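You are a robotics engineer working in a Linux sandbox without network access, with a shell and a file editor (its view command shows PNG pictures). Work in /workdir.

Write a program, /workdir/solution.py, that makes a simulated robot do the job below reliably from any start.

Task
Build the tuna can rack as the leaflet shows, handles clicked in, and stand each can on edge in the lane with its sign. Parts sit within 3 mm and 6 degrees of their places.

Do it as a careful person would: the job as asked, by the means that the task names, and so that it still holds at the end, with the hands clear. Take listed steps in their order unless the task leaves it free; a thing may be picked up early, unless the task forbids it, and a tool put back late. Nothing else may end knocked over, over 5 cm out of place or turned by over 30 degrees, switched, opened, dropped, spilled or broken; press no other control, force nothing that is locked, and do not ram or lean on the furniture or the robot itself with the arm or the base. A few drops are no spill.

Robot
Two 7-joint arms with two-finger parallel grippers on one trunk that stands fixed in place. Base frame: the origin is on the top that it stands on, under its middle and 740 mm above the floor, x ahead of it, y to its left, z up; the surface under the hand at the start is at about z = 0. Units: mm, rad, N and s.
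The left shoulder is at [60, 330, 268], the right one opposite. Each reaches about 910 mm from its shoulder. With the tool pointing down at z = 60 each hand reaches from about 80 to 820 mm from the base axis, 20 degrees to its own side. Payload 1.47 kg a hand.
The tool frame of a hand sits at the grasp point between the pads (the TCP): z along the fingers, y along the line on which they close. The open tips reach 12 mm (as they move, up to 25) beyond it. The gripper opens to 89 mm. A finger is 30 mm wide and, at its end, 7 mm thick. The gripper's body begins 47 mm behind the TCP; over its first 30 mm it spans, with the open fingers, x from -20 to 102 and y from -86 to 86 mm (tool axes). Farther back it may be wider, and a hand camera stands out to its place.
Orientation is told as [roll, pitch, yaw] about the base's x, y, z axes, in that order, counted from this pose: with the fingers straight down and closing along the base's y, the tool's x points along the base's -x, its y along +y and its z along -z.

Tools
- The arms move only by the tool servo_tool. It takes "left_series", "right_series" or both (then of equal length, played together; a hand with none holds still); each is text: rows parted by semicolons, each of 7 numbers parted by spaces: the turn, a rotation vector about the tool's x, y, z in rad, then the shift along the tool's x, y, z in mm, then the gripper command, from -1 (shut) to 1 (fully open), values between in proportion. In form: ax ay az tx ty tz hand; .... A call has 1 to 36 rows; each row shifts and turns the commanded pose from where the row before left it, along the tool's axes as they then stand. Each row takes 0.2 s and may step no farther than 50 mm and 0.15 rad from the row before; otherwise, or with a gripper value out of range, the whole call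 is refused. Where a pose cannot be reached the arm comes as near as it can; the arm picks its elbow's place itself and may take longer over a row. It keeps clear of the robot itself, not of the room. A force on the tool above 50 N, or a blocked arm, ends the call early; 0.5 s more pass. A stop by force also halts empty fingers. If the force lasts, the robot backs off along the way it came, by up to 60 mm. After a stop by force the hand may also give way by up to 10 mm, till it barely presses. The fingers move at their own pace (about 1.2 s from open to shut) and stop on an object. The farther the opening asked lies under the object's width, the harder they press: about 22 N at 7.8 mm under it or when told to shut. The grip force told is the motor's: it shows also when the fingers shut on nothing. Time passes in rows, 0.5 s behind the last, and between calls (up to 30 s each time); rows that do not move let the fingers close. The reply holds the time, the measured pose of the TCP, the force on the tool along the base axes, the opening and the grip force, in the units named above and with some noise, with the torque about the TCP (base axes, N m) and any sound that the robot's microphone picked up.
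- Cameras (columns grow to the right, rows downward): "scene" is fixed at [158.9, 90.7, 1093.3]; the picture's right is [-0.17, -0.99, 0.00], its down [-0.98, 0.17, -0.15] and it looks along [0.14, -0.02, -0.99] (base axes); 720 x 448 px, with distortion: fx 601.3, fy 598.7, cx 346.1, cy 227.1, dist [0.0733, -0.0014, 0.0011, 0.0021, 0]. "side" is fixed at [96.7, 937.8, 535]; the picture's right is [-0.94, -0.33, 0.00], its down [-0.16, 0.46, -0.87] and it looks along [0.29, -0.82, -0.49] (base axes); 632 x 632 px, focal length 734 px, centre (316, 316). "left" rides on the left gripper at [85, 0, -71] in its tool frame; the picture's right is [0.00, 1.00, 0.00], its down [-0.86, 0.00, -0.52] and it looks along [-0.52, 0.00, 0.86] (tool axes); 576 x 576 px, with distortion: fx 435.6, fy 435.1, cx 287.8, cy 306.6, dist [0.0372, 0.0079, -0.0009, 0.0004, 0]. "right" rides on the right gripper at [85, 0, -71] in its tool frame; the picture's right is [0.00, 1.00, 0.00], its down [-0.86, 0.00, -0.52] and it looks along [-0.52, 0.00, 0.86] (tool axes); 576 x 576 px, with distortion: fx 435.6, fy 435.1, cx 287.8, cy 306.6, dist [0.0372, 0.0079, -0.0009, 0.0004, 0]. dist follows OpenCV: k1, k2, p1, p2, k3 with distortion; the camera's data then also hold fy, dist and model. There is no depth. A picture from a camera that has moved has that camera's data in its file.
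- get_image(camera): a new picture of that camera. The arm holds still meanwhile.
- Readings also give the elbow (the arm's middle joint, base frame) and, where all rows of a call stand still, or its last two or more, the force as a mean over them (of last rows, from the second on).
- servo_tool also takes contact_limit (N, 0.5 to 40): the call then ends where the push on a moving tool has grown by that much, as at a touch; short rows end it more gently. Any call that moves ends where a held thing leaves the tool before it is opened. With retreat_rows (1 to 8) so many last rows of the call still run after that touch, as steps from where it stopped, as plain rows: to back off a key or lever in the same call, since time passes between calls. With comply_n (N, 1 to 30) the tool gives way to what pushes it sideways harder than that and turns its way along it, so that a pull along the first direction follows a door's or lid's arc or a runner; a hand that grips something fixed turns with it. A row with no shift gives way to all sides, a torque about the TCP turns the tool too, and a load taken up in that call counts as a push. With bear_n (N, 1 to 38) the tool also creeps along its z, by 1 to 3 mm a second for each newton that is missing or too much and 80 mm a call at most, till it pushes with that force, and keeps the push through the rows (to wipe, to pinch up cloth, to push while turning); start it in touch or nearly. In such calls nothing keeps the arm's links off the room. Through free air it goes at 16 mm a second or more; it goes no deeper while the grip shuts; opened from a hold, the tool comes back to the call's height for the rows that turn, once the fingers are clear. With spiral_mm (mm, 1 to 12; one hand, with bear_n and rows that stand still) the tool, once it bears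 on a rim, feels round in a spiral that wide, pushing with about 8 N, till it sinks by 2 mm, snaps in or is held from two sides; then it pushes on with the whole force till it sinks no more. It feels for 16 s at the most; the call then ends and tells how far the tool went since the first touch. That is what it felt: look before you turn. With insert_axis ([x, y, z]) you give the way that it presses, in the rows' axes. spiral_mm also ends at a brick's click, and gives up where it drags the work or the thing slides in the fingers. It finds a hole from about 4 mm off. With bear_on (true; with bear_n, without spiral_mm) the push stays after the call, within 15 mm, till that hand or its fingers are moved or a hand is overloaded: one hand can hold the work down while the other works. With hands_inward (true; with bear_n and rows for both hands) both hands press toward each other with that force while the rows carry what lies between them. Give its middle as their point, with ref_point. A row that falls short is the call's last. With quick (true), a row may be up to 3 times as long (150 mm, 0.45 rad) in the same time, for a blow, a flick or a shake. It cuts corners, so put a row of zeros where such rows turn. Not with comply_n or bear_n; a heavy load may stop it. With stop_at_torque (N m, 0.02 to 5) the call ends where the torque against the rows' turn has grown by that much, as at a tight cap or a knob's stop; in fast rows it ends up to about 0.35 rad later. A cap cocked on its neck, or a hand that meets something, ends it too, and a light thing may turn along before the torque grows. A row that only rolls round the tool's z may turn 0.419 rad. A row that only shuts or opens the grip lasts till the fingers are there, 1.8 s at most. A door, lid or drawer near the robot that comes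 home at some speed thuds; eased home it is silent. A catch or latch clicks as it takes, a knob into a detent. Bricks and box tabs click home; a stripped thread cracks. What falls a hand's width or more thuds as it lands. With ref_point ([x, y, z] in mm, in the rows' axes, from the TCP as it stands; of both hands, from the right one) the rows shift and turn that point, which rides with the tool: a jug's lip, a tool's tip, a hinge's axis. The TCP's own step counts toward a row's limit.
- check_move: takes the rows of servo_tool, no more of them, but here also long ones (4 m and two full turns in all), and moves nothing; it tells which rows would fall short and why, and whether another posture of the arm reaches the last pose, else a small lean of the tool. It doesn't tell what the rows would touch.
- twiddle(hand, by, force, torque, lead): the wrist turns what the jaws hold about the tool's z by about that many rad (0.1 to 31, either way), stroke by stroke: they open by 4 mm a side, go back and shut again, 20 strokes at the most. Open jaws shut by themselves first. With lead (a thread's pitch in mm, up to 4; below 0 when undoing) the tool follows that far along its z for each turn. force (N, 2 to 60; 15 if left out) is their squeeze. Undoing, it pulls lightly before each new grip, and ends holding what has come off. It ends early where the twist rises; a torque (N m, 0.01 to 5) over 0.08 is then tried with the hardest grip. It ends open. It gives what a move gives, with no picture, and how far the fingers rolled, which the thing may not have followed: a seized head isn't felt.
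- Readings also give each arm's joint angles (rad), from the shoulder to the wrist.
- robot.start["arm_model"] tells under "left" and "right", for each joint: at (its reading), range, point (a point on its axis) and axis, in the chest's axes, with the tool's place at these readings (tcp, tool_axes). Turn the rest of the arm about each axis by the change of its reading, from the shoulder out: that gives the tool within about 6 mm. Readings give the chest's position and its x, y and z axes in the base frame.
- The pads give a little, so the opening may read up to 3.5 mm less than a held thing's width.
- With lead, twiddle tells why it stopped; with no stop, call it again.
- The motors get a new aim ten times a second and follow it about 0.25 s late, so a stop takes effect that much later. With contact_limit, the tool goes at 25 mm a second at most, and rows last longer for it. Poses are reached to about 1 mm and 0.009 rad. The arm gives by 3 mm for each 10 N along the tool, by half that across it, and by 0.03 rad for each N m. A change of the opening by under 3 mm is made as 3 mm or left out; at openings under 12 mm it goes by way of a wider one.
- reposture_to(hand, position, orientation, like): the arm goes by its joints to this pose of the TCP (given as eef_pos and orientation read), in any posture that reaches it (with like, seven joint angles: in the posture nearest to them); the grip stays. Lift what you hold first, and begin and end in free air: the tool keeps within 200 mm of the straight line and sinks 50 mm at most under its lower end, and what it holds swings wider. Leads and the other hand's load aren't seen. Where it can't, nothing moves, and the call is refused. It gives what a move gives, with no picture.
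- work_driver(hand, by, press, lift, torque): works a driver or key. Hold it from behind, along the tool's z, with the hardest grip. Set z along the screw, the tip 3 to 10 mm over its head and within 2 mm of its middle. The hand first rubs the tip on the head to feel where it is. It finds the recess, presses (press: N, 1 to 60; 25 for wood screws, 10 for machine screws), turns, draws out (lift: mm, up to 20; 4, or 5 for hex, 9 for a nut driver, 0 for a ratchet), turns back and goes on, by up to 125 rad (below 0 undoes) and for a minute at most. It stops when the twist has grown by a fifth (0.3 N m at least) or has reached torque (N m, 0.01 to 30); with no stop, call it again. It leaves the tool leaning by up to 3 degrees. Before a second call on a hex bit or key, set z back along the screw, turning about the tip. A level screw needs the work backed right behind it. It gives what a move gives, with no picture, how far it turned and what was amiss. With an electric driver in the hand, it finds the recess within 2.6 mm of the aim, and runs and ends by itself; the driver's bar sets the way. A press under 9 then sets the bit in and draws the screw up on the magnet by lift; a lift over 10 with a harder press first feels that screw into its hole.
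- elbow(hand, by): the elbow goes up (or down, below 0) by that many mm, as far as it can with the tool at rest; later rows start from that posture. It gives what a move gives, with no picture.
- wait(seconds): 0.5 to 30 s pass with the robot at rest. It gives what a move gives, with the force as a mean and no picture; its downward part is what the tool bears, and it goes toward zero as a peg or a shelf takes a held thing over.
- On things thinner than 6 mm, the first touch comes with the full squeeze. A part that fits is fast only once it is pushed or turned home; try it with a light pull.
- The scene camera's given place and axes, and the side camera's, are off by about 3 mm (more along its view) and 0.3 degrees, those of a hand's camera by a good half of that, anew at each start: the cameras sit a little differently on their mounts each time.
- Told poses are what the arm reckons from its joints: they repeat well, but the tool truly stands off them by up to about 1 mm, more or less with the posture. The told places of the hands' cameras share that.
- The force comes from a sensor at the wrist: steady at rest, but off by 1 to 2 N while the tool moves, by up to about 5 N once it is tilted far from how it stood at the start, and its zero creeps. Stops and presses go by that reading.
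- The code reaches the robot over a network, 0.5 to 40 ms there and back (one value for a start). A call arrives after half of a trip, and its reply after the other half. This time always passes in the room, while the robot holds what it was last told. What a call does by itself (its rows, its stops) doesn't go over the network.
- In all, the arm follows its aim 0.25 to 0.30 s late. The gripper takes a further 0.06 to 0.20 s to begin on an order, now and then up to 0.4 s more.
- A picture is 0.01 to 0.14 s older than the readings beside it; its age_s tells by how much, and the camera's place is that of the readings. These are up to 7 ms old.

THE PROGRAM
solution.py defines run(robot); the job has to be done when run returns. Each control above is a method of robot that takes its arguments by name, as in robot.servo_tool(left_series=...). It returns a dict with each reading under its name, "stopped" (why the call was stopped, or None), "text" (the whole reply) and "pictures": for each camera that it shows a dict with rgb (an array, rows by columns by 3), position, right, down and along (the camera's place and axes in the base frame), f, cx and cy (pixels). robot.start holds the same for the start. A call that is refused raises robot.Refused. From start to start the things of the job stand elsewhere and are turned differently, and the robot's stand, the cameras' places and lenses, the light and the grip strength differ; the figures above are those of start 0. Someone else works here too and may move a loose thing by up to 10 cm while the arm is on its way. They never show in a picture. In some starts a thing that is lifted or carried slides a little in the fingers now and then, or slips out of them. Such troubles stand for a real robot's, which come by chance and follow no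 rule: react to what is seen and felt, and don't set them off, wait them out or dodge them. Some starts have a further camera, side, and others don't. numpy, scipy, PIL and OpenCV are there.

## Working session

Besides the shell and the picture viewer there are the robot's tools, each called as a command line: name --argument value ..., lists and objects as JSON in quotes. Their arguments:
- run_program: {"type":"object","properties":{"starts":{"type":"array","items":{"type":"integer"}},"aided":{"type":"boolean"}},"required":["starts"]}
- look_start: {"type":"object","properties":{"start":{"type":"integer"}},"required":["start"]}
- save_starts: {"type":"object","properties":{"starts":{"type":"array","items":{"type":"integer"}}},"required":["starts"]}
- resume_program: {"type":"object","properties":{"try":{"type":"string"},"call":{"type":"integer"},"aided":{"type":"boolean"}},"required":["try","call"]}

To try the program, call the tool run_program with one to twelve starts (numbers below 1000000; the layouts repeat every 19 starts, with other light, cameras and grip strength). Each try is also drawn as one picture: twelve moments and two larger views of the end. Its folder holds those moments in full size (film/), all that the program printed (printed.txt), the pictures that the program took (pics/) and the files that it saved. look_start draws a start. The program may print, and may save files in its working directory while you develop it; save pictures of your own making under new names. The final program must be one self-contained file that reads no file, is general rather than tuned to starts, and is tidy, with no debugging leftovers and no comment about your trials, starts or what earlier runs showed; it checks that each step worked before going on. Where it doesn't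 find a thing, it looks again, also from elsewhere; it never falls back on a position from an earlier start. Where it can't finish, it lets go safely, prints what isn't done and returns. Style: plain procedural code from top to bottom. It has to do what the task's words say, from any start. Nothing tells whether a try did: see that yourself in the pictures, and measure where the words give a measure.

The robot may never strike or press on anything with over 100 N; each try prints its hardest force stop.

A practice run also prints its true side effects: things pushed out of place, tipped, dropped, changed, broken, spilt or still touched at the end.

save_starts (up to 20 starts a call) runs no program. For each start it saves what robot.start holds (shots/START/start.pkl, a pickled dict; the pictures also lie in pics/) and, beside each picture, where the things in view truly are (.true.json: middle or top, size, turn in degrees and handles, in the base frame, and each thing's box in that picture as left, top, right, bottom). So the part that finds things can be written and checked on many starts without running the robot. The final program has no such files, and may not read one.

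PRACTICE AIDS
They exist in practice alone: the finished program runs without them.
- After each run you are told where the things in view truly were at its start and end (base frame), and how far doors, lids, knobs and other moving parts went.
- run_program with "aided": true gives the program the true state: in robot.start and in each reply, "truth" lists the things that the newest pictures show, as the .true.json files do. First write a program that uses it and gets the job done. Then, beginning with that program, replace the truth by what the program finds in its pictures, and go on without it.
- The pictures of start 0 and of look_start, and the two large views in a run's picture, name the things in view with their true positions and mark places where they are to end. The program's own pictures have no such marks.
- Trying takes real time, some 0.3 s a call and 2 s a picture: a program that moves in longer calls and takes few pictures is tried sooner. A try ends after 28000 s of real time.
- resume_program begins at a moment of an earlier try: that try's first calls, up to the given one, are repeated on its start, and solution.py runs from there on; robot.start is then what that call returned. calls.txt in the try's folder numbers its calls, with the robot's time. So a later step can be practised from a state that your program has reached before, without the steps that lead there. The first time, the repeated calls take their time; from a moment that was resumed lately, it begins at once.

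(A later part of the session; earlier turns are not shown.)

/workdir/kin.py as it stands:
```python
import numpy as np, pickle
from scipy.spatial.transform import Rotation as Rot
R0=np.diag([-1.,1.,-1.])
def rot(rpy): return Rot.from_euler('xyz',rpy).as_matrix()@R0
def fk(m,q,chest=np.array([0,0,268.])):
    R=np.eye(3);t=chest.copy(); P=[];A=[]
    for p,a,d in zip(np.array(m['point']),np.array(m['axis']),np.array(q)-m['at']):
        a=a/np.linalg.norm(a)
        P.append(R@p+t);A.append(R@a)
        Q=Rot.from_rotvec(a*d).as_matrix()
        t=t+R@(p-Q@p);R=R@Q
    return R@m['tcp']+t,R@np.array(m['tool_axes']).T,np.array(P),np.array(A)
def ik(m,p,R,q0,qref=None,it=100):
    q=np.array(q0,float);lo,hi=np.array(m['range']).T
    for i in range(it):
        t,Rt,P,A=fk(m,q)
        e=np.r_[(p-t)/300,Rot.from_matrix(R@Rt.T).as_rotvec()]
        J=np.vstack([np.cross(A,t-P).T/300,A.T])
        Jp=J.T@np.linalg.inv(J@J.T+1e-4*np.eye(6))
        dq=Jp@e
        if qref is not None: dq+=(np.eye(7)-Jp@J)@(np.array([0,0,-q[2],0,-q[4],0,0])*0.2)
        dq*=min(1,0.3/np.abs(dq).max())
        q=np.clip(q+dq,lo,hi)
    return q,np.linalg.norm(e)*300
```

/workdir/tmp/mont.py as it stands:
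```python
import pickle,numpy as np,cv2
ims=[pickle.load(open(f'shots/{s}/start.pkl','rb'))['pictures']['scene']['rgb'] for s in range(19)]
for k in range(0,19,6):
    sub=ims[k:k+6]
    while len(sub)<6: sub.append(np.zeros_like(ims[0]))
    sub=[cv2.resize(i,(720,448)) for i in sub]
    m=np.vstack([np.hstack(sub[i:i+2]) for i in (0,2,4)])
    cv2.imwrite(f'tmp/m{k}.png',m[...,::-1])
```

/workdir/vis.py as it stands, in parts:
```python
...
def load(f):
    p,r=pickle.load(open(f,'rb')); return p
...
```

```bash
cd /workdir; cat fitlib.py; cat vis.py; cat mont.py; cat ex4.py; cat shots/1/pics/*scene.true.json | head -c 5000
```

```text
import numpy as np, cv2
from scipy.spatial.transform import Rotation as Rot
def frame(p=(0,0,0),yaw=0.,R=None):
    T=np.eye(4); T[:3,3]=p
    T[:3,:3]=Rot.from_rotvec([0,0,yaw]).as_matrix() if R is None else R
    return T
def nudge(v): return frame(v[:3],R=Rot.from_rotvec(v[3:]).as_matrix())
def diff(T): return np.r_[T[:3,3],Rot.from_matrix(T[:3,:3]).as_rotvec()]
def app(T,P): return np.asarray(P,float)@T[:3,:3].T+T[:3,3]
inv=np.linalg.inv
def camframe(p):
    R=np.array([p['right'],p['down'],p['along']],float).T
    return frame(p['position'],R=Rot.from_matrix(R).as_matrix())
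def view(p,X=np.eye(4)):
    v=dict(p); v['T']=camframe(p)@X; v['img']=cv2.GaussianBlur(p['rgb'].astype(np.float32),(0,0),0.7); return v
def project(v,X):
    d=app(inv(v['T']),X); z=np.maximum(d[...,2],1)
    x=d[...,0]/z; y=d[...,1]/z
    k1,k2,p1,p2,k3=v.get('dist',np.zeros(5))
    r2=np.minimum(x*x+y*y,3); s=1+r2*(k1+r2*(k2+r2*k3))
    return np.stack([v['cx']+v['f']*(x*s+2*p1*x*y+p2*(r2+2*x*x)),v['cy']+v.get('fy',v['f'])*(y*s+p1*(r2+2*y*y)+2*p2*x*y)],-1)
def seg(a,b,side,step=3.,trim=1.):
    a,b=np.array(a,float),np.array(b,float); L=np.linalg.norm(b-a); t=(b-a)/L
    n=max(2,int(L/step)); s=np.linspace(trim,L-trim,n)
    return np.hstack([a+s[:,None]*t,np.tile(t,(n,1)),np.tile(side,(n,1))])
def rectedges(cx,cy,w,h,z,sg,step=3.,trim=1.5):
    x0,x1,y0,y1=cx-w/2,cx+w/2,cy-h/2,cy+h/2
    st=lambda L: step if L>12 else 0.8
    return np.vstack([seg((x0,y0,z),(x1,y0,z),(0,-sg,0),st(w),trim),seg((x0,y1,z),(x1,y1,z),(0,sg,0),st(w),trim),seg((x0,y0,z),(x0,y1,z),(-sg,0,0),st(h),trim),seg((x1,y0,z),(x1,y1,z),(sg,0,0),st(h),trim)])
def circ(cx,cy,r,z,n=20):
    a=np.arange(n)*2*np.pi/n;c,s=np.cos(a),np.sin(a);o=0*a
    return np.c_[cx+r*c,cy+r*s,z+o,-s,c,o,c,s,o]
def base_edges(w=6.8,pitch=55,L=172.8,yc=12,hx=111,hy=35,hr=4.4,sy=-90,sl=34.8,outer=True):
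    E=[rectedges(x*pitch,yc,w,L,0,1) for x in(-1.5,-.5,.5,1.5)]+[rectedges(x*pitch,sy,sl,w,0,1,2) for x in(-1,0,1)]+[circ(a*hx,yc+b*hy,hr,0) for a in(-1,1) for b in(-1,1)]
    if outer: E.append(rectedges(0,0,250,208,0,-1,4,8))
    return np.vstack(E)
def sample(img,uv):
    uv=uv.astype(np.float32); sh=uv.shape[:-1]
    uv=uv.reshape(sh[0],-1,2)
    return cv2.remap(img,uv[...,0],uv[...,1],cv2.INTER_LINEAR,borderMode=cv2.BORDER_REPLICATE).reshape(sh+img.shape[2:])
def measure(v,T,E,reach):
    uv=project(v,app(T,E[:,:3])); t=project(v,app(T,E[:,:3]+.1*E[:,3:6]))-uv; t/=np.linalg.norm(t,axis=1)[:,None]+1e-9
    n=np.c_[-t[:,1],t[:,0]]; b=project(v,app(T,E[:,:3]+.1*E[:,6:9]))-uv; n*=np.sign((n*b).sum(1))[:,None]
    H,W=v['img'].shape[:2]
    ok=(uv>3+reach).all(1)&(uv[:,0]<W-4-reach)&(uv[:,1]<H-4-reach)
    s=np.arange(-reach-1,reach+1.01,.5)
    pr=sample(v['img'],uv[:,None,None]+s[None,:,None,None]*n[:,None,None]+np.array([-1.,0,1])[None,None,:,None]*t[:,None,None]).mean(2)
    l=pr[...,:2].mean(-1)
    g=l[:,2:]-l[:,:-2]; s=s[1:-1]
    k=np.clip(np.argmax(g*np.exp(-.5*(s/reach)**2),1),1,len(s)-2); i=np.arange(len(k))
    a,b,c=g[i,k-1],g[i,k],g[i,k+1]
    ok&=(b>=a)&(b>=c)&(b>3)
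    d=s[k]+.25*(a-c)/np.minimum(a-2*b+c,-1e-6)
    return uv+np.where(ok,d,0)[:,None]*n,n,ok,b
def fit(v,T0,E,sigma,reaches=(10,6,4,2.5,2.5),use=None):
    x=np.zeros(6); sigma=np.array(sigma,float)
    for reach in reaches:
        q,n,ok,st=measure(v,T0@nudge(x),E,reach)
        if use is not None: ok&=use
        f=lambda x:((project(v,app(T0@nudge(x),E[ok,:3]))-q[ok])*n[ok]).sum(1)
        for it in range(4):
            r=f(x); h=np.array([.01,.01,.01,1e-4,1e-4,1e-4])
            J=np.array([(f(x+np.eye(6)[j]*h[j])-r)/h[j] for j in range(6)]).T
            w=1/(1+(r/(reach*.25))**2)
            x=x-np.linalg.solve((J.T*w)@J+np.diag(1/sigma**2),(J.T*w)@r+x/sigma**2)
    r=np.full(len(E),np.nan); r[ok]=f(x)
    return T0@nudge(x),r
def draw(v,T,E,r=None,sc=2,im=None):
    if im is None: im=cv2.resize(v['rgb'],None,fx=sc,fy=sc,interpolation=cv2.INTER_CUBIC)
    uv=(project(v,app(T,E[:,:3]))+.5)*sc-.5
    for i,u in enumerate(uv):
        c=(0,255,0) if r is None or abs(r[i])<1 else (255,0,0)
        if np.abs(u).max()<5000: cv2.circle(im,(int(round(u[0])),int(round(u[1]))),1,c,-1)
    return im
def panel_edges():
    E=[seg((-69,s*3,0),(69,s*3,0),(0,-s,0),2) for s in(-1,1)]
    for a in(-1,1):
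        E+=[seg((a*79.5,s*3,0),(a*84,s*3,0),(0,-s,0),1,0) for s in(-1,1)]
        E+=[seg((a*78,-2,-1),(a*78,2,-1),(a,0,0),.5,0),seg((a*86,-2,-2),(a*86,2,-2),(-a,0,0),.5,0)]
    return np.vstack(E)
import numpy as np,cv2,pickle
def load(f):
    p,r=pickle.load(open(f,'rb')); return p
def project(p,X):
    X=np.asarray(X,float)
    d=X-p['position']
    z=d@p['along']; x=d@p['right']/z; y=d@p['down']/z
    k1,k2,p1,p2,k3=p.get('dist',np.zeros(5))
    r2=x*x+y*y; s=1+r2*(k1+r2*(k2+r2*k3))
    return np.stack([p['cx']+p['f']*(x*s+2*p1*x*y+p2*(r2+2*x*x)),p['cy']+p.get('fy',p['f'])*(y*s+p1*(r2+2*y*y)+2*p2*x*y)],-1)
def rect(p,o,u,v,ur,vr,res):
    a=np.arange(ur[0],ur[1],res);b=np.arange(vr[0],vr[1],res)
    X=np.array(o,float)+a[None,:,None]*np.array(u,float)+b[:,None,None]*np.array(v,float)
    uv=project(p,X).astype(np.float32)
    return cv2.remap(p['rgb'],uv[...,0],uv[...,1],cv2.INTER_CUBIC)
def grid(im,ur,vr,res,step=10):
    im=im.copy()
    for a in range(int(np.ceil(ur[0]/step))*step,int(ur[1]),step):
        x=int(round((a-ur[0])/res)); im[::4,x]=(0,255,255); cv2.putText(im,str(a),(x+1,10),0,0.33,(255,0,255),1)
    for a in range(int(np.ceil(vr[0]/step))*step,int(vr[1]),step):
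        x=int(round((a-vr[0])/res)); im[x,::4]=(0,255,255); cv2.putText(im,str(a),(1,x-1),0,0.33,(255,0,255),1)
    return im
def save(f,im): cv2.imwrite(f,im[...,::-1])
import sys,cv2,numpy as np
# mont.py out cols scale rot files...
out,cols,sc,rot=sys.argv[1],int(sys.argv[2]),float(sys.argv[3]),int(sys.argv[4])
ims=[cv2.imread(f) for f in sys.argv[5:]]
if rot: ims=[i[::-1,::-1] for i in ims]
ims=[cv2.resize(i,None,fx=sc,fy=sc,interpolation=cv2.INTER_CUBIC if sc>1 else cv2.INTER_AREA) for i in ims]
H=max(i.shape[0] for i in ims);W=max(i.shape[1] for i in ims)
ims=[np.pad(i,((0,H-i.shape[0]),(0,W-i.shape[1]),(0,0))) for i in ims]
while len(ims)%cols: ims.append(np.zeros_like(ims[0]))
cv2.imwrite(out,np.vstack([np.hstack(ims[i:i+cols]) for i in range(0,len(ims),cols)]))
def run(robot):
    S['r']=robot.start
    pi=np.pi
    E=base_edges(7,55,173,12,111,35,4.5,-90,35)
    T0=frame([288.48,118.74,12.1],-np.pi/2-.005)
    z=[0,0,0,0,0,0,-1]
    tot=0
    for a in (.001,.002,.003,.004,-.001,-.002,-.003,0):
        raw(robot,'left',[[0,0,.03,0,0,-3,-1],z,[0,0,-.03+a-tot,0,0,3,-1],z]); tot=a
        print('   yawcmd',round(pi-a,4),S['r']['left_orientation'][2]%(2*pi))
    for dx,dy,da in [(0,1.2,0),(1.2,0,0),(1.2,-1.2,0),(-1.2,1.2,0),(0,0,.008),(1,1,-.008),(2,2,0)]:
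        r=robot.get_image(camera='left'); v=view(r['pictures']['left'])
        T,_=fit(v,T0,E,[10,10,3,.01,.01,.1]); T0=T
        slot=app(T,[-27.5,12,0]); 
        aim=slot[:2]-[0.5,1.8]
        print('=== ',dx,dy,da,'base',T[:3,3].round(2),diff(T)[5].round(4),'aim',aim.round(2))
        p,R=pose('left')
        raw(robot,'left',rows(p,R,np.r_[aim+[dx,dy],63],rot([0,0,diff(T)[5]+1.5*pi+.004+da]),-1)+[z])
        print('   off',(pose('left')[0][:2]-aim).round(2))
        r=raw(robot,'left',[z]*3,bear_n=10,spiral_mm=3)
        print('   off',(pose('left')[0][:2]-aim).round(2))
        raw(robot,'left',[z,z])
        raw(robot,'left',[[0,0,0,0,0,-(72-pose('left')[0][2])/2,-1]]*2+[z,z])
{"time_s": 0.0, "things": [{"name": "can rack base", "centre": [288.0, 117.0, 7.0], "size": [250.0, 208.0, 14.0], "yaw": -90.0, "tilt": 0, "foot_top_z": [0.0, 14.0], "box": [289, 179, 425, 304]}, {"name": "lane panel", "centre": [365.0, 510.0, 30.0], "size": [172.0, 6.0, 40.0], "yaw": 0.0, "tilt": 0, "foot_top_z": [10.0, 50.0], "box": [217, 101, 265, 160]}, {"name": "lane panel", "centre": [365.0, 465.0, 30.0], "size": [172.0, 6.0, 40.0], "yaw": 0.0, "tilt": 0, "foot_top_z": [10.0, 50.0], "box": [233, 109, 278, 169]}, {"name": "lane panel", "centre": [365.0, 420.0, 30.0], "size": [172.0, 6.0, 40.0], "yaw": 0.0, "tilt": 0, "foot_top_z": [10.0, 50.0], "box": [247, 118, 293, 178]}, {"name": "lane panel", "centre": [365.0, 375.0, 30.0], "size": [172.0, 6.0, 40.0], "yaw": 0.0, "tilt": 0, "foot_top_z": [10.0, 50.0], "box": [263, 127, 307, 187]}, {"name": "cross rail", "centre": [240.0, 430.0, 27.0], "size": [190.0, 6.0, 34.0], "yaw": -90.0, "tilt": 0, "foot_top_z": [10.0, 44.0], "box": [204, 161, 270, 208]}, {"name": "cross rail", "centre": [195.0, 430.0, 27.0], "size": [190.0, 6.0, 34.0], "yaw":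 -90.0, "tilt": 0, "foot_top_z": [10.0, 44.0], "box": [191, 175, 259, 222]}, {"name": "brine sign", "centre": [215.0, -200.0, 28.0], "size": [34.0, 6.0, 36.0], "yaw": -90.0, "tilt": 0, "foot_top_z": [10.0, 46.0], "box": [455, 333, 474, 346]}, {"name": "brine tuna can", "centre": [406.0, -285.0, 43.0], "size": [66.0, 66.0, 38.0], "yaw": -180.0, "tilt": 90, "foot_top_z": [9.0, 77.0], "box": [526, 269, 561, 305]}, {"name": "brine tuna can", "centre": [316.0, -115.0, 43.0], "size": [66.0, 66.0, 38.0], "yaw": -180.0, "tilt": 90, "foot_top_z": [9.0, 77.0], "box": [437, 260, 469, 295]}, {"name": "oil sign", "centre": [215.0, -285.0, 28.0], "size": [34.0, 6.0, 36.0], "yaw": -90.0, "tilt": 0, "foot_top_z": [10.0, 46.0], "box": [491, 356, 512, 370]}, {"name": "oil tuna can", "centre": [406.0, -115.0, 43.0], "size": [66.0, 66.0, 38.0], "yaw": -180.0, "tilt": 90, "foot_top_z": [9.0, 77.0], "box": [457, 229, 488, 262]}, {"name": "oil tuna can", "centre": [316.0, -200.0, 43.0], "size": [66.0, 66.0, 38.0], "yaw": -180.0, "tilt": 90, "foot_top_z": [9.0, 77.0], "box": [472, 281, 505, 317]}, {"name": "chilli sign", "centre": [215.0, -115.0, 28.0], "size": [34.0, 6.0, 36.0], "yaw": -90.0, "tilt": 0, "foot_top_z": [10.0, 46.0], "box": [421, 311, 438, 324]}, {"name": "chilli tuna can", "centre": [406.0, -200.0, 43.0], "size": [66.0, 66.0, 38.0], "yaw": -180.0, "tilt": 90, "foot_top_z": [9.0, 77.0], "box": [491, 248, 524, 283]}, {"name": "chilli tuna can", "centre": [316.0, -285.0, 43.0], "size": [66.0, 66.0, 38.0], "yaw": -180.0, "tilt": 90, "foot_top_z": [9.0, 77.0], "box": [507, 303, 543, 340]}]}
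```

```bash
cd /workdir; ls runs/003_start1 runs/004_start1 runs/005_start1 start0/pics shots/1/pics; python3 mont.py tmp/m.png 3 0.9 1 runs/003_start1/leaf1.png runs/003_start1/leaf2.png runs/003_start1/leaf3.png runs/003_start1/leaf4.png runs/003_start1/leaf5.png runs/003_start1/base1.png
```

```text
runs/003_start1:
base1.pkl
base1.png
base2.pkl
base2.png
calls.txt
cans1.pkl
cans1.png
cans2.pkl
cans2.png
film
film.png
leaf1.pkl
leaf1.png
leaf2.pkl
leaf2.png
leaf3.pkl
leaf3.png
leaf4.pkl
leaf4.png
leaf5.pkl
leaf5.png
pics
printed.txt
scene1.pkl
scene1.png
solution.py
tray1.pkl
tray1.png
tray2.pkl
tray2.png
tray3.pkl
tray3.png
tray4.pkl
tray4.png

runs/004_start1:
calls.txt
f0.pkl
f0.png
f12.pkl
f12.png
f24.pkl
f24.png
f38.pkl
f38.png
f46.pkl
f46.png
f6.pkl
f6.png
f60.pkl
f60.png
f89.pkl
f89.png
film
film.png
flip.pkl
flip.png
flip2.pkl
flip2.png
flip3.pkl
flip3.png
fside.pkl
fside.png
own0.pkl
own0.png
own12.pkl
own12.png
own24.pkl
own24.png
own38.pkl
own38.png
own46.pkl
own46.png
own6.pkl
own6.png
own60.pkl
own60.png
pics
printed.txt
rails.pkl
rails.png
solution.py
trayA.pkl
trayA.png

runs/005_start1:
b1.pkl
b1.png
calls.txt
film
film.png
p_at.pkl
p_at.png
p_grip.pkl
p_grip.png
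p_h1.pkl
p_h1.png
p_h2.pkl
p_h2.png
p_over.pkl
p_over.png
p_side.pkl
p_side.png
p_up.pkl
p_up.png
pics
printed.txt
solution.py

shots/1/pics:
000_left.json
000_left.png
000_left.true.json
000_right.json
000_right.png
000_right.true.json
000_scene.json
000_scene.png
000_scene.true.json
000_side.json
000_side.png
000_side.true.json

start0/pics:
000_left.json
000_left.png
000_right.json
000_right.png
000_scene.json
000_scene.png
000_side.json
000_side.png
```

View /workdir/tmp/m.png

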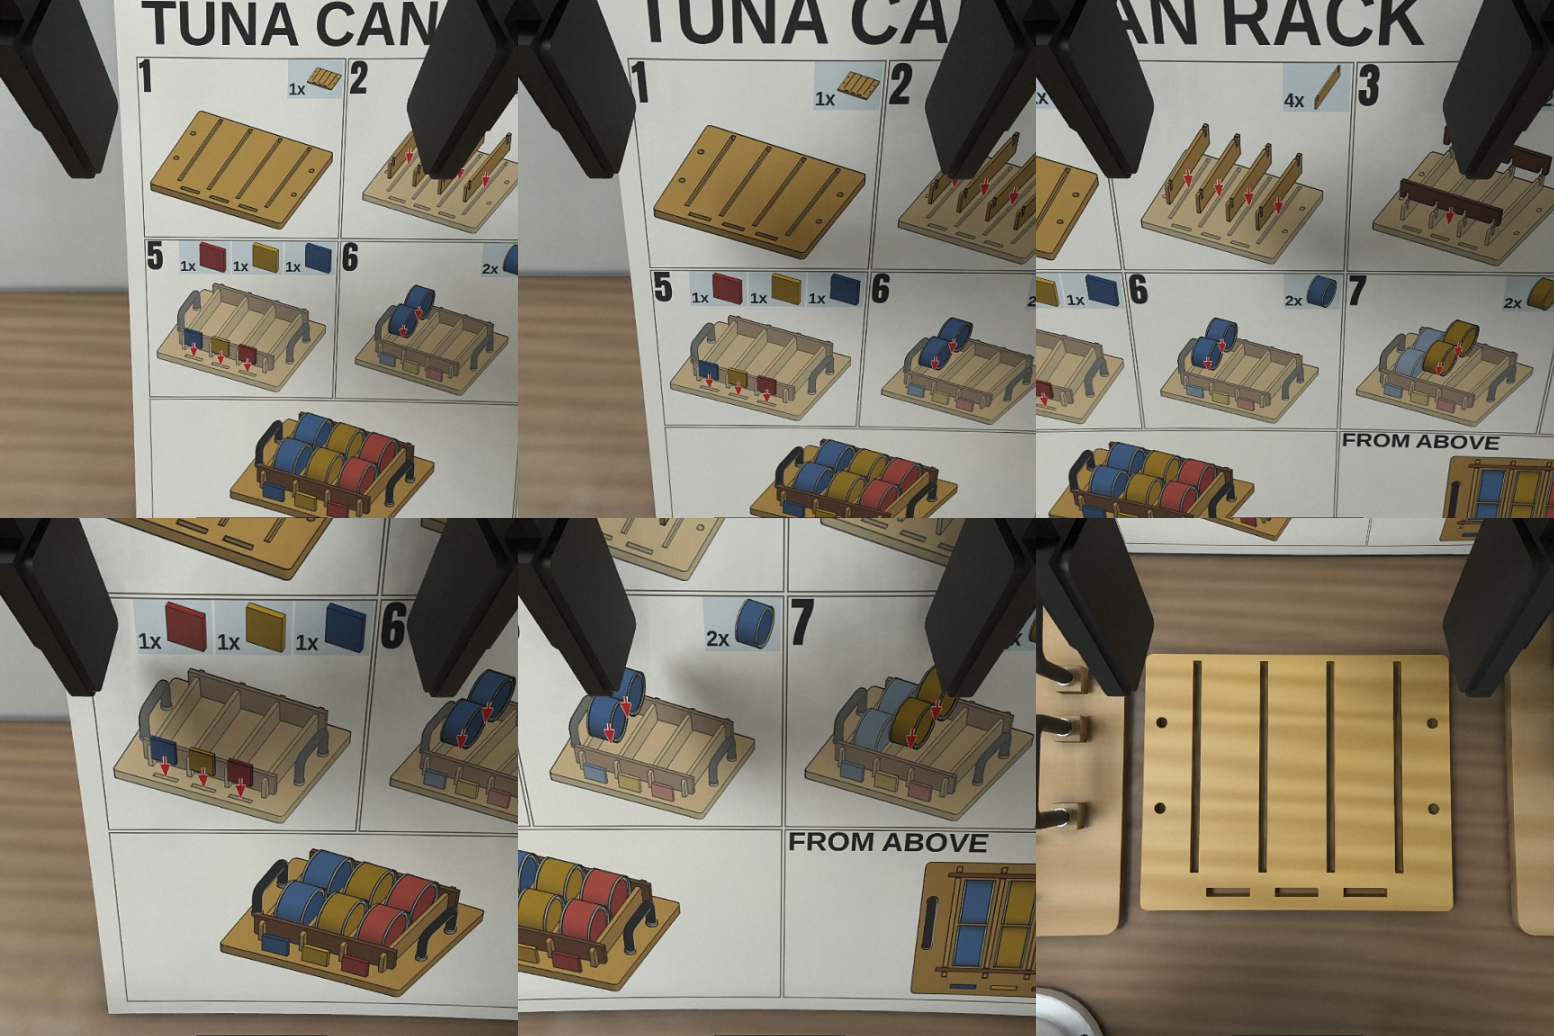

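View /workdir/start0/pics/000_scene.png

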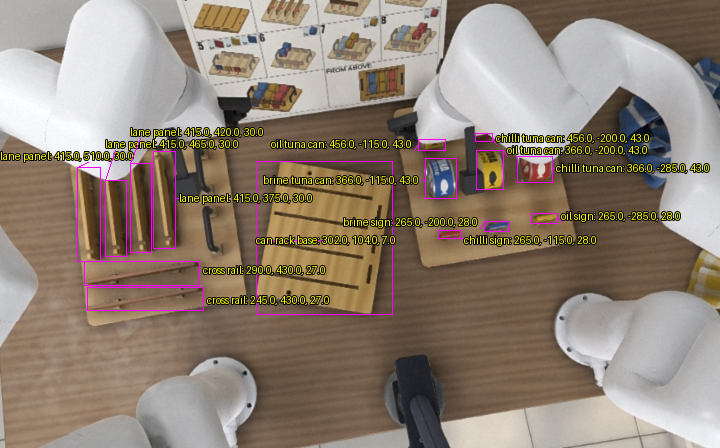

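```bash
cd /workdir; python3 mont.py tmp/m.png 3 0.9 1 runs/003_start1/tray1.png runs/003_start1/tray2.png runs/003_start1/tray3.png runs/003_start1/tray4.png runs/003_start1/cans1.png runs/003_start1/cans2.png; grep -n "pic(\|go(" runs/003_start1/solution.py | tail -30; python3 mont.py tmp/m2.png 3 0.9 1 runs/005_start1/p_over.png runs/005_start1/p_at.png runs/005_start1/p_grip.png runs/005_start1/p_up.png runs/005_start1/p_h1.png runs/005_start1/p_h2.png
```

```text
17:def go(robot,h,p1,rpy,g=1,**k):
28:def pic(robot,c,name):
37:    r=go(robot,'right',[380,-300,300],[0,0,0])
39:    r=go(robot,'left',[520,200,250],[0,-0.35,0]); r=pic(robot,'left','leaf1'); print(r['text'],r.keys())
40:    go(robot,'left',[560,200,250],[0,-0.2,0]); pic(robot,'left','leaf2')
41:    go(robot,'left',[560,80,250],[0,-0.2,0]); pic(robot,'left','leaf3')
42:    go(robot,'left',[540,200,170],[0,-0.2,0]); pic(robot,'left','leaf4')
43:    go(robot,'left',[540,60,170],[0,-0.2,0]); pic(robot,'left','leaf5')
44:    go(robot,'left',[330,117,230],[0,0.5,0]); pic(robot,'left','base1')
45:    go(robot,'left',[330,117,130],[0,0.0,0]); pic(robot,'left','base2')
46:    go(robot,'left',[350,400,200],[0,0.3,0]); pic(robot,'left','tray1')
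47:    go(robot,'left',[380,300,110],[0,0.0,0]); pic(robot,'left','tray2')
48:    go(robot,'left',[380,300,110],[0,0.0,1.0]); pic(robot,'left','tray3')
49:    go(robot,'left',[250,430,110],[0,0.0,0.0]); pic(robot,'left','tray4')
50:    go(robot,'right',[330,-200,230],[0,0.3,0]); pic(robot,'right','cans1')
51:    go(robot,'right',[250,-200,110],[0,0.,0]); pic(robot,'right','cans2')
52:    pic(robot,'scene','scene1')
```

View /workdir/tmp/m.png

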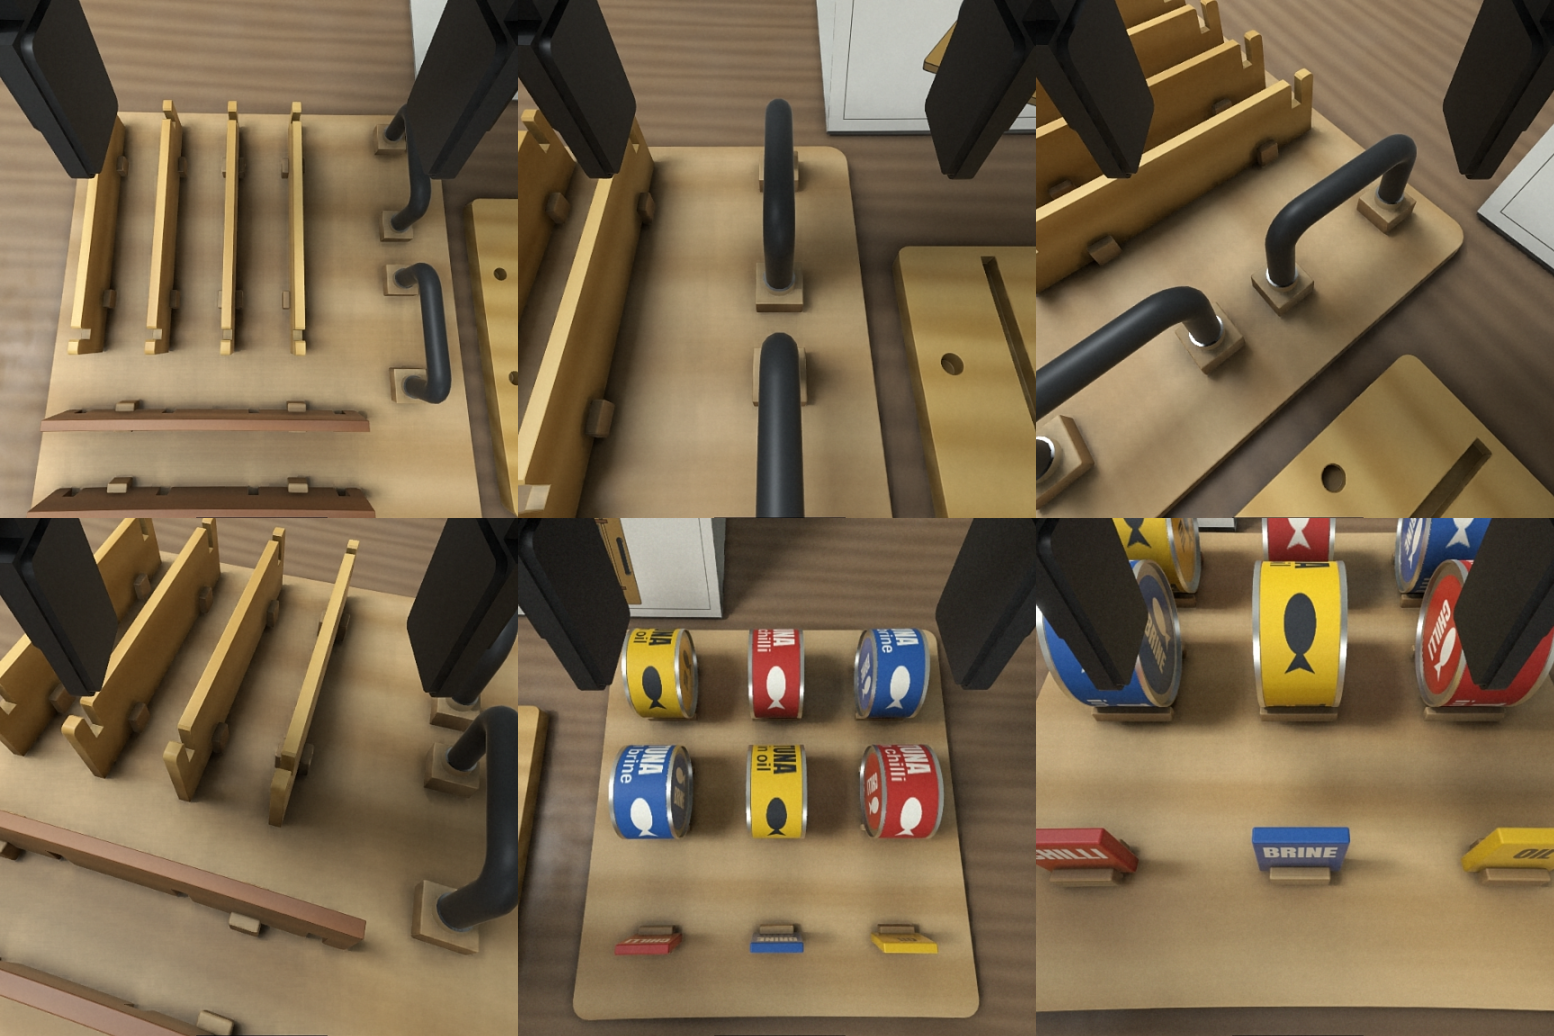

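View /workdir/tmp/m2.png

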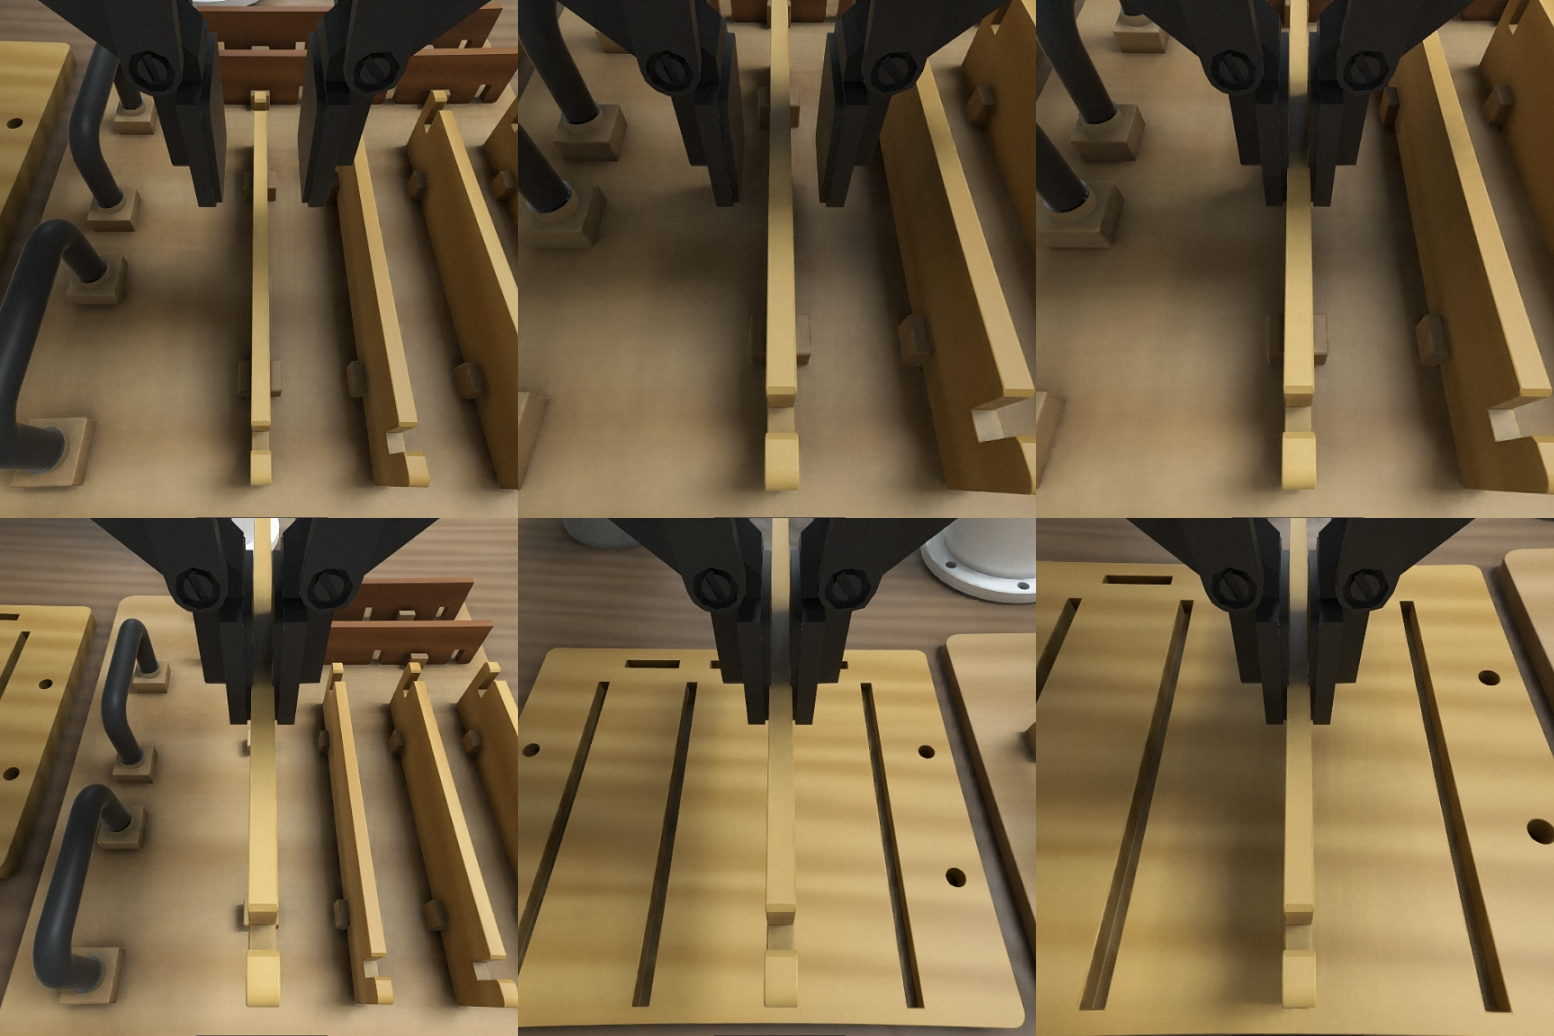

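```bash
cd /workdir; cat > tmp/lay.py <<'E'
import json,glob,numpy as np,pickle
for s in range(19):
    th={}
    for f in glob.glob(f'shots/{s}/pics/*.true.json'):
        for t in json.load(open(f))['things']:
            th[(t['name'],tuple(t['centre']))]=t
    b=[t for t in th.values() if t['name']=='can rack base'][0]
    c=np.array(b['centre'][:2]);a=np.radians(b['yaw']);R=np.array([[np.cos(a),-np.sin(a)],[np.sin(a),np.cos(a)]])
    L=[c+R@p for p in [(82.5,12),(-82.5,12),(0,86.5),(0,-62.5),(111,12),(-111,12)]]
    Rr=[c+R@p for p in [(55,-90),(-55,-90),(55,46),(-55,46)]]
    rl=[t for t in th.values() if t['name']=='cross rail']
    sg=[t for t in th.values() if 'sign' in t['name']]
    print(s,c,b['yaw'],'L',np.linalg.norm(np.array(L)-[60,330],axis=1).round(),'R',np.linalg.norm(np.array(Rr)-[60,-330],axis=1).round(),'rails',[round(np.linalg.norm(np.array(t['centre'][:2])-[60,330])) for t in rl],'signs',[round(np.linalg.norm(np.array(t['centre'][:2])-[60,-330])) for t in sg], set(t['name'] for t in th.values() if not any(k in t['name'] for k in('sign','can','rail','panel'))))
E
python3 tmp/lay.py; grep " rp " runs/004_start1/printed.txt runs/005_start1/printed.txt | cut -c1-260; cat runs/004_start1/calls.txt | tail -22 | cut -c1-150
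```

```text
0 [302. 104.] -19.0 L [404. 252. 306. 361. 431. 227.] R [424. 400. 554. 536.] rails [251, 210] signs [243, 210, 297] set()
1 [288. 117.] -90.0 L [381. 273. 380. 270. 403. 261.] R [416. 521. 478. 572.] rails [206, 168] signs [202, 161, 265] set()
2 [246.  87.] -86.0 L [383. 250. 361. 277. 408. 231.] R [370. 475. 435. 527.] rails [206, 168] signs [202, 161, 265] set()
3 [286.  46.] -86.0 L [439. 307. 418. 332. 464. 288.] R [345. 445. 426. 510.] rails [237, 193] signs [220, 205, 263] set()
4 [293. 156.] 171.0 L [229. 370. 340. 267. 208. 397.] R [615. 642. 481. 515.] rails [275, 238] signs [279, 230, 342] set()
5 [246. 101.] -89.0 L [370. 245. 355. 261. 394. 229.] R [387. 494. 443. 539.] rails [206, 168] signs [202, 161, 265] set()
6 [312.  84.] -5.0 L [413. 284. 305. 395. 438. 266.] R [438. 380. 551. 506.] rails [201, 164] signs [203, 162, 265] set()
7 [260. 100.] -5.0 L [362. 242. 253. 351. 386. 227.] R [417. 371. 537. 503.] rails [184, 145] signs [214, 170, 278] set()
8 [342. 111.] -94.0 L [418. 330. 432. 307. 437. 321.] R [435. 539. 502. 594.] rails [251, 210] signs [243, 210, 297] set()
9 [335. 152.] -90.0 L [388. 302. 403. 277. 407. 295.] R [465. 568. 534. 626.] rails [275, 238] signs [274, 217, 342] set()
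10 [257.  49.] 160.0 L [288. 419. 399. 312. 269. 444.] R [514. 525. 378. 393.] rails [191, 148] signs [174, 155, 226] set()
11 [285. 100.] -90.0 L [392. 279. 387. 282. 415. 265.] R [399. 503. 463. 556.] rails [196, 156] signs [202, 164, 263] set()
12 [295. 150.] -88.0 L [362. 263. 367. 251. 384. 253.] R [447. 551. 512. 605.] rails [234, 202] signs [238, 182, 307] set()
13 [335.  50.] -90.0 L [462. 348. 457. 352. 485. 333.] R [374. 473. 457. 541.] rails [241, 197] signs [212, 181, 266] set()
14 [298.  98.] -88.0 L [403. 289. 397. 293. 426. 274.] R [399. 502. 471. 561.] rails [199, 159] signs [197, 158, 259] set()
15 [289.  88.] -94.0 L [401. 294. 401. 290. 424. 282.] R [393. 500. 451. 546.] rails [194, 155] signs [199, 156, 262] set()
16 [287.  98.] -92.0 L [394. 285. 392. 283. 416. 272.] R [400. 506. 460. 554.] rails [193, 153] signs [202, 161, 265] set()
17 [366.  60.] -12.0 L [477. 332. 373. 442. 503. 309.] R [448. 391. 562. 518.] rails [235, 192] signs [219, 209, 259] set()
18 [243. 104.] 92.0 L [221. 354. 249. 332. 203. 380.] R [562. 471. 506. 402.] rails [207, 171] signs [202, 161, 265] set()
runs/004_start1/printed.txt:left rp [365, 420, 200] [0.    0.    3.142] [-0.29 -0.5  -0.    2.59  0.    1.05 -0.29] 0.0 -> [365.0, 419.8, 199.8] [0.002, 0.0, 3.141] None t 3.7 J [-0.271, -0.496, -0.016, 2.59, -0.007, 1.049, -0.281] 3.82
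runs/004_start1/printed.txt:left rp [330, 100, 150] [0.    0.    1.571] [ 0.71 -0.28 -0.    2.57  0.    0.85 -0.86] 0.0 -> [330.2, 99.5, 150.0] [0.0, 0.002, 1.569] None t 21.1 J [0.691, -0.278, 0.014, 2.569, 0.007, 0.85, -0.873] 1.94
runs/004_start1/printed.txt:right rp [330, -100, 200] [ 0.    -1.02   1.571] [ 1.27 -0.92 -1.06  2.91  0.45  0.45  1.49] 0.01 -> [330.1, -100.2, 200.1] [0.005, -1.021, 1.564] None t 26.4 J [1.253, -0.895, -1.03, 2.908, 0.513, 0.469, 1.445] 5.74
runs/004_start1/printed.txt:left rp [330, 100, 150] [0.    0.    3.142] [ 0.71 -0.28 -0.    2.57  0.    0.85  0.71] 0.0 -> [330.2, 100.4, 149.7] [-0.002, -0.002, -3.14] None t 38.0 J [0.654, -0.278, 0.051, 2.567, 0.017, 0.853, 0.693] 2.99
runs/004_start1/printed.txt:right rp [330, -300, 250] [0.    0.    1.571] [ 0.11 -0.72 -0.    2.59  0.    1.27  1.68] 0.0 -> [329.7, -300.2, 249.6] [-0.004, 0.0, 1.567] None t 42.2 J [0.084, -0.728, 0.021, 2.594, 0.014, 1.272, 1.67] 2.17
runs/004_start1/printed.txt:left rp [195, 430, 200] [ 0.     0.    -1.571] [-1.55 -0.65  0.56  2.61 -2.78 -1.13 -2.82] 0.0 -> [194.3, 430.0, 200.1] [0.002, 0.002, -1.567] None t 47.1 J [-1.566, -0.66, 0.564, 2.616, -2.77, -1.131, -2.834] 5.42
runs/005_start1/printed.txt:left rp [290, 117, 150] [0.    0.    3.142] -> [289.9, 117.0, 150.2] [-0.001, 0.003, 3.138] None t 2.7 J [0.756, -0.435, -0.007, 2.698, -0.007, 0.878, 0.75] 2.99
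runs/005_start1/printed.txt:left rp [365, 375, 110] [0.    0.    3.142] -> [365.1, 375.1, 109.9] [0.0, 0.0, 3.14] None t 36.6 J [-0.138, -0.358, -0.01, 2.772, -0.005, 0.728, -0.145] 1.84
runs/005_start1/printed.txt:left rp [300, 144.5, 130] [0.    0.    3.142] -> [299.5, 144.1, 129.8] [0.0, 0.0, 3.14] None t 45.4 J [0.634, -0.429, 0.028, 2.761, 0.017, 0.812, 0.644] 3.45
runs/005_start1/printed.txt:right rp [300, -40, 150] [ 0.    -0.7    1.571] -> [299.9, -39.8, 149.9] [0.004, -0.7, 1.569] None t 53.6 J [1.532, -0.592, -0.866, 2.894, 0.468, 0.222, 1.791] 10.55
37 32.8 s servo_tool
38 32.8 s get_image
39 32.9 s get_image
40 34.1 s servo_tool
41 34.1 s get_image
42 34.2 s get_image
43 35.4 s servo_tool
44 35.4 s get_image
45 35.4 s get_image
46 38.0 s reposture_to
47 38.0 s get_image
48 40.0 s servo_tool
49 42.2 s reposture_to
50 47.1 s reposture_to
51 47.1 s get_image
52 47.2 s get_image
53 48.4 s servo_tool
54 48.5 s get_image
55 49.5 s servo_tool
56 53.1 s servo_tool
57 53.2 s get_image
58 56.2 s servo_tool
```

```bash
cd /workdir; df -h /workdir | tail -1; du -sh runs; cat > tmp/ik2.py <<'E'
import sys; sys.path.insert(0,'/workdir')
from kin import *
st=pickle.load(open('/workdir/shots/1/start.pkl','rb'))
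np.set_printoptions(suppress=True,linewidth=200,precision=2)
def solve(m,p,R,q,fixed):
    q=np.array(q,float); free=[i for i in range(7) if i!=fixed]
    for i in range(60):
        t,Rt,P,A=fk(m,q)
        e=np.r_[(p-t)/300,Rot.from_matrix(R@Rt.T).as_rotvec()]
        if np.abs(e).max()<1e-4: break
        J=np.vstack([np.cross(A,t-P).T/300,A.T])[:,free]
        dq=np.linalg.solve(J.T@J+1e-4*np.eye(6),J.T@e)
        q[free]+=dq*min(1,.4/np.abs(dq).max())
    return q,np.abs(e).max(),P[3]
for h,sy,sg in(('left',330,-1),('right',-330,1)):
  m=st['arm_model'][h]
  for r in(140,160,200,220,240,300,400):
    for z in (50,220):
      p=np.array([60+r,sy,z]);R=rot([0,0,1.57])
      print(h,r,z)
      for seed,fx in (([0,-.3,0,2.5,0,1,0],2),([-.9,-.3,.9,2.7,-2.8,-.6,0],4),([.9,-.3,-.9,2.7,2.8,-.6,0],4)):
        q,e,el=solve(m,p,R,seed,fx); print('    ',q,round(e,4),el)
  break
E
python3 tmp/ik2.py
```

```text
/dev/vda        252G  1.7G   80G   2% /
120M	runs
left 140 50
     [ 0.   -1.39  0.    3.4   0.    1.13 -1.57] 0.0 [-219.17  330.2   371.27]
     [-0.79 -0.29  0.61  2.9  -2.8  -0.5   1.07] 0.0 [ 52.48 279.43 561.23]
     [ 0.79 -0.29 -0.61  2.9   2.8  -0.5   2.07] 0.0 [ 52.57 380.61 561.22]
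left 140 220
     [ 0.   -1.36  0.    2.91  0.    1.6  -1.57] 0.0 [-216.06  330.22  379.31]
     [-0.91 -0.78  0.47  2.65 -2.8  -1.24  0.89] 0.0 [-27.45 179.01 509.15]
     [ 0.91 -0.78 -0.47  2.65  2.8  -1.24  2.25] 0.0 [-27.26 481.11 509.14]
left 160 50
     [ 0.   -1.04  0.    3.32  0.    0.86 -1.57] 0.0 [-166.08  330.14  461.61]
     [-0.94 -0.23  0.78  2.83 -2.8  -0.5   1.1 ] 0.0 [ 71.83 283.32 561.74]
     [ 0.94 -0.23 -0.78  2.83  2.8  -0.5   2.04] 0.0 [ 71.88 376.73 561.72]
left 160 220
     [ 0.   -1.26  0.    2.88  0.    1.51 -1.57] 0.0001 [-202.29  330.17  408.71]
     [-0.89 -0.69  0.51  2.59 -2.8  -1.2   0.95] 0.0 [-15.3  195.31 522.53]
     [ 0.9  -0.69 -0.51  2.59  2.8  -1.2   2.19] 0.0 [-15.14 464.79 522.52]
left 200 50
     [ 0.   -0.65  0.    3.18  0.    0.61 -1.57] 0.0 [-76.13 330.06 532.7 ]
     [-1.47 -0.17  1.34  2.69 -2.8  -0.52  1.13] 0.0001 [107.13 287.4  558.8 ]
     [ 1.47 -0.17 -1.34  2.69  2.8  -0.52  2.01] 0.0 [107.21 372.68 558.77]
left 200 220
     [ 0.   -1.05  0.    2.82  0.    1.37 -1.57] 0.0 [-167.1   330.12  460.42]
     [-0.94 -0.55  0.63  2.47 -2.8  -1.15  1.04] 0.0 [ 16.65 218.31 540.48]
     [ 0.94 -0.55 -0.63  2.47  2.8  -1.15  2.1 ] 0.0 [ 16.77 441.79 540.45]
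left 220 50
     [ 0.   -0.53  0.    3.12 -0.    0.55 -1.57] 0.0001 [-41.61 330.04 547.77]
     [-1.8  -0.17  1.68  2.62 -2.8  -0.53  1.15] 0.0 [123.51 288.28 555.8 ]
     [ 1.8  -0.17 -1.68  2.62  2.8  -0.53  1.99] 0.0 [123.55 371.79 555.77]
left 220 220
     [ 0.   -0.95  0.    2.78  0.    1.3  -1.57] 0.0 [-146.82  330.1   482.06]
     [-1.   -0.48  0.71  2.41 -2.8  -1.13  1.07] 0.0 [ 34.29 226.73 545.98]
     [ 1.   -0.48 -0.71  2.41  2.8  -1.13  2.07] 0.0 [ 34.39 433.37 545.95]
left 240 50
     [ 0.   -0.42  0.    3.05 -0.    0.51 -1.57] 0.0001 [-12.01 330.02 556.81]
     [-2.09 -0.19  1.97  2.55 -2.8  -0.54  1.16] 0.0 [139.15 288.72 551.95]
     [ 2.09 -0.19 -1.97  2.55  2.8  -0.54  1.98] 0.0 [139.19 371.36 551.93]
left 240 220
     [ 0.   -0.85  0.    2.74  0.    1.25 -1.57] 0.0 [-125.5   330.08  500.78]
     [-1.08 -0.43  0.82  2.35 -2.8  -1.12  1.1 ] 0.0 [ 52.35 233.79 549.58]
     [ 1.09 -0.43 -0.82  2.35  2.8  -1.12  2.04] 0.0 [ 52.45 426.31 549.54]
left 300 50
     [ 0.   -0.18  0.    2.85 -0.    0.48 -1.57] 0.0001 [ 58.1  329.99 565.65]
     [-2.55 -0.3   2.44  2.33 -2.8  -0.61  1.2 ] 0.0 [182.91 288.57 535.91]
     [ 2.55 -0.3  -2.44  2.33  2.8  -0.61  1.94] 0.0 [182.94 371.52 535.88]
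left 300 220
     [ 0.   -0.59  0.    2.6   0.    1.14 -1.57] 0.0 [-59.29 330.04 540.71]
     [-1.53 -0.32  1.29  2.14 -2.8  -1.12  1.17] 0.0 [107.01 249.86 550.79]
     [ 1.53 -0.32 -1.29  2.14  2.8  -1.12  1.98] 0.0 [107.08 410.22 550.74]
left 400 50
     [ 0.    0.11  0.    2.5   0.    0.53 -1.57] 0.0 [144.32 329.97 553.46]
     [-2.8  -0.55  2.68  1.91 -2.8  -0.76  1.25] 0.0 [249.04 288.37 494.12]
     [ 2.8  -0.55 -2.68  1.91  2.8  -0.76  1.89] 0.0 [249.06 371.7  494.08]
left 400 220
     [ 0.   -0.22  0.    2.3   0.    1.06 -1.57] 0.0 [ 46.96 330.   565.37]
     [-2.44 -0.4   2.21  1.72 -2.8  -1.19  1.25] 0.0 [196.15 270.1  525.83]
     [ 2.44 -0.4  -2.21  1.72  2.8  -1.19  1.89] 0.0 [196.2  389.96 525.78]
```

```bash
cd /workdir; cat >> tmp/ik2.py <<'E'
print('-----')
for j5 in(1.3,1.9):
  for r in(140,160,200,240,300,400):
    for z in (50,200):
      p=np.array([60+r,sy,z]);R=rot([0,0,1.57])
      q,e,el=solve(m,p,R,[-1.,-.6,1.,2.8,-j5,0,0],4); print(j5,r,z,q,round(e,4),el)
E
python3 tmp/ik2.py | sed -n '/-----/,$p'; grep -n "250. 430" runs/003_start1/printed.txt | cut -c1-300
```

```text
-----
1.3 140 50 [ 0.42 -1.78 -1.33  3.31 -1.3   1.74 -0.98] 0.0 [-182.54  495.17  218.1 ]
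1.3 140 200 [ 1.32 -2.9  -1.44  3.01 -1.3   2.91 -0.24] 0.44 [ 38.04 516.13  36.76]
1.3 160 50 [ 0.63 -1.6  -1.3   3.22 -1.3   1.57 -0.87] 0.0 [-147.64  543.16  274.71]
1.3 160 200 [ 1.32 -2.85 -1.38  2.96 -1.3   2.87 -0.26] 0.4419 [ 32.01 527.46  47.05]
1.3 200 50 [ 0.89 -1.35 -1.31  3.07 -1.3   1.37 -0.76] 0.0 [-79.19 581.67 344.71]
1.3 200 200 [ 1.23 -2.77 -1.38  2.88 -1.3   2.77 -0.29] 0.4615 [  5.89 538.28  62.36]
1.3 240 50 [ 1.09 -1.22 -1.37  2.93 -1.3   1.27 -0.7 ] 0.0 [-21.3  594.35 378.02]
1.3 240 200 [ 1.35 -2.8  -1.33  2.76 -1.3   2.82 -0.19] 0.4858 [ 30.79 534.76  53.95]
1.3 300 50 [ 1.33 -1.15 -1.47  2.73 -1.3   1.22 -0.68] 0.0 [ 48.53 599.59 393.65]
1.3 300 200 [ 2.48 -2.34 -0.36  2.42 -1.3   2.88 -0.12] 0.0614 [228.43 526.04 120.36]
1.3 400 50 [ 1.67 -1.16 -1.6   2.39 -1.3   1.25 -0.7 ] 0.0 [139.07 592.37 384.21]
1.3 400 200 [ 1.88 -1.65 -1.03  2.2  -1.3   2.05 -0.59] 0.0 [191.57 596.96 271.97]
1.9 140 50 [-1.71 -1.24  1.26  3.08 -1.9  -1.26 -0.08] 0.0 [146.16  67.72 379.28]
1.9 140 200 [-2.11 -2.41  1.1   3.01 -1.9  -2.47 -0.57] 0.3215 [199.68  89.05 162.97]
1.9 160 50 [-1.71 -1.15  1.3   3.01 -1.9  -1.19 -0.  ] 0.0 [147.51  78.19 400.41]
1.9 160 200 [-2.08 -2.35  1.09  2.95 -1.9  -2.45 -0.48] 0.3069 [192.1   78.83 178.19]
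1.9 200 50 [-1.77 -1.05  1.39  2.86 -1.9  -1.13  0.11] 0.0001 [160.27  95.19 421.01]
1.9 200 200 [-2.07 -2.25  1.02  2.8  -1.9  -2.41 -0.33] 0.2671 [184.46  66.32 208.14]
1.9 240 50 [-1.85 -1.02  1.48  2.71 -1.9  -1.12  0.2 ] 0.0 [179.32 106.83 424.7 ]
1.9 240 200 [-2.2  -2.16  0.91  2.65 -1.9  -2.4  -0.23] 0.1953 [206.21  73.22 232.09]
1.9 300 50 [-1.99 -1.04  1.6   2.47 -1.9  -1.15  0.33] 0.0 [211.34 120.01 414.97]
1.9 300 200 [-2.3  -1.81  0.92  2.38 -1.9  -2.18  0.  ] 0.0 [285.77 139.75 230.18]
1.9 400 50 [-2.22 -1.14  1.73  2.04 -1.9  -1.24  0.54] 0.0 [265.24 147.46 382.71]
1.9 400 200 [-2.24 -1.34  1.26  1.9  -1.9  -1.78  0.49] 0.0 [274.5  141.41 351.82]
```

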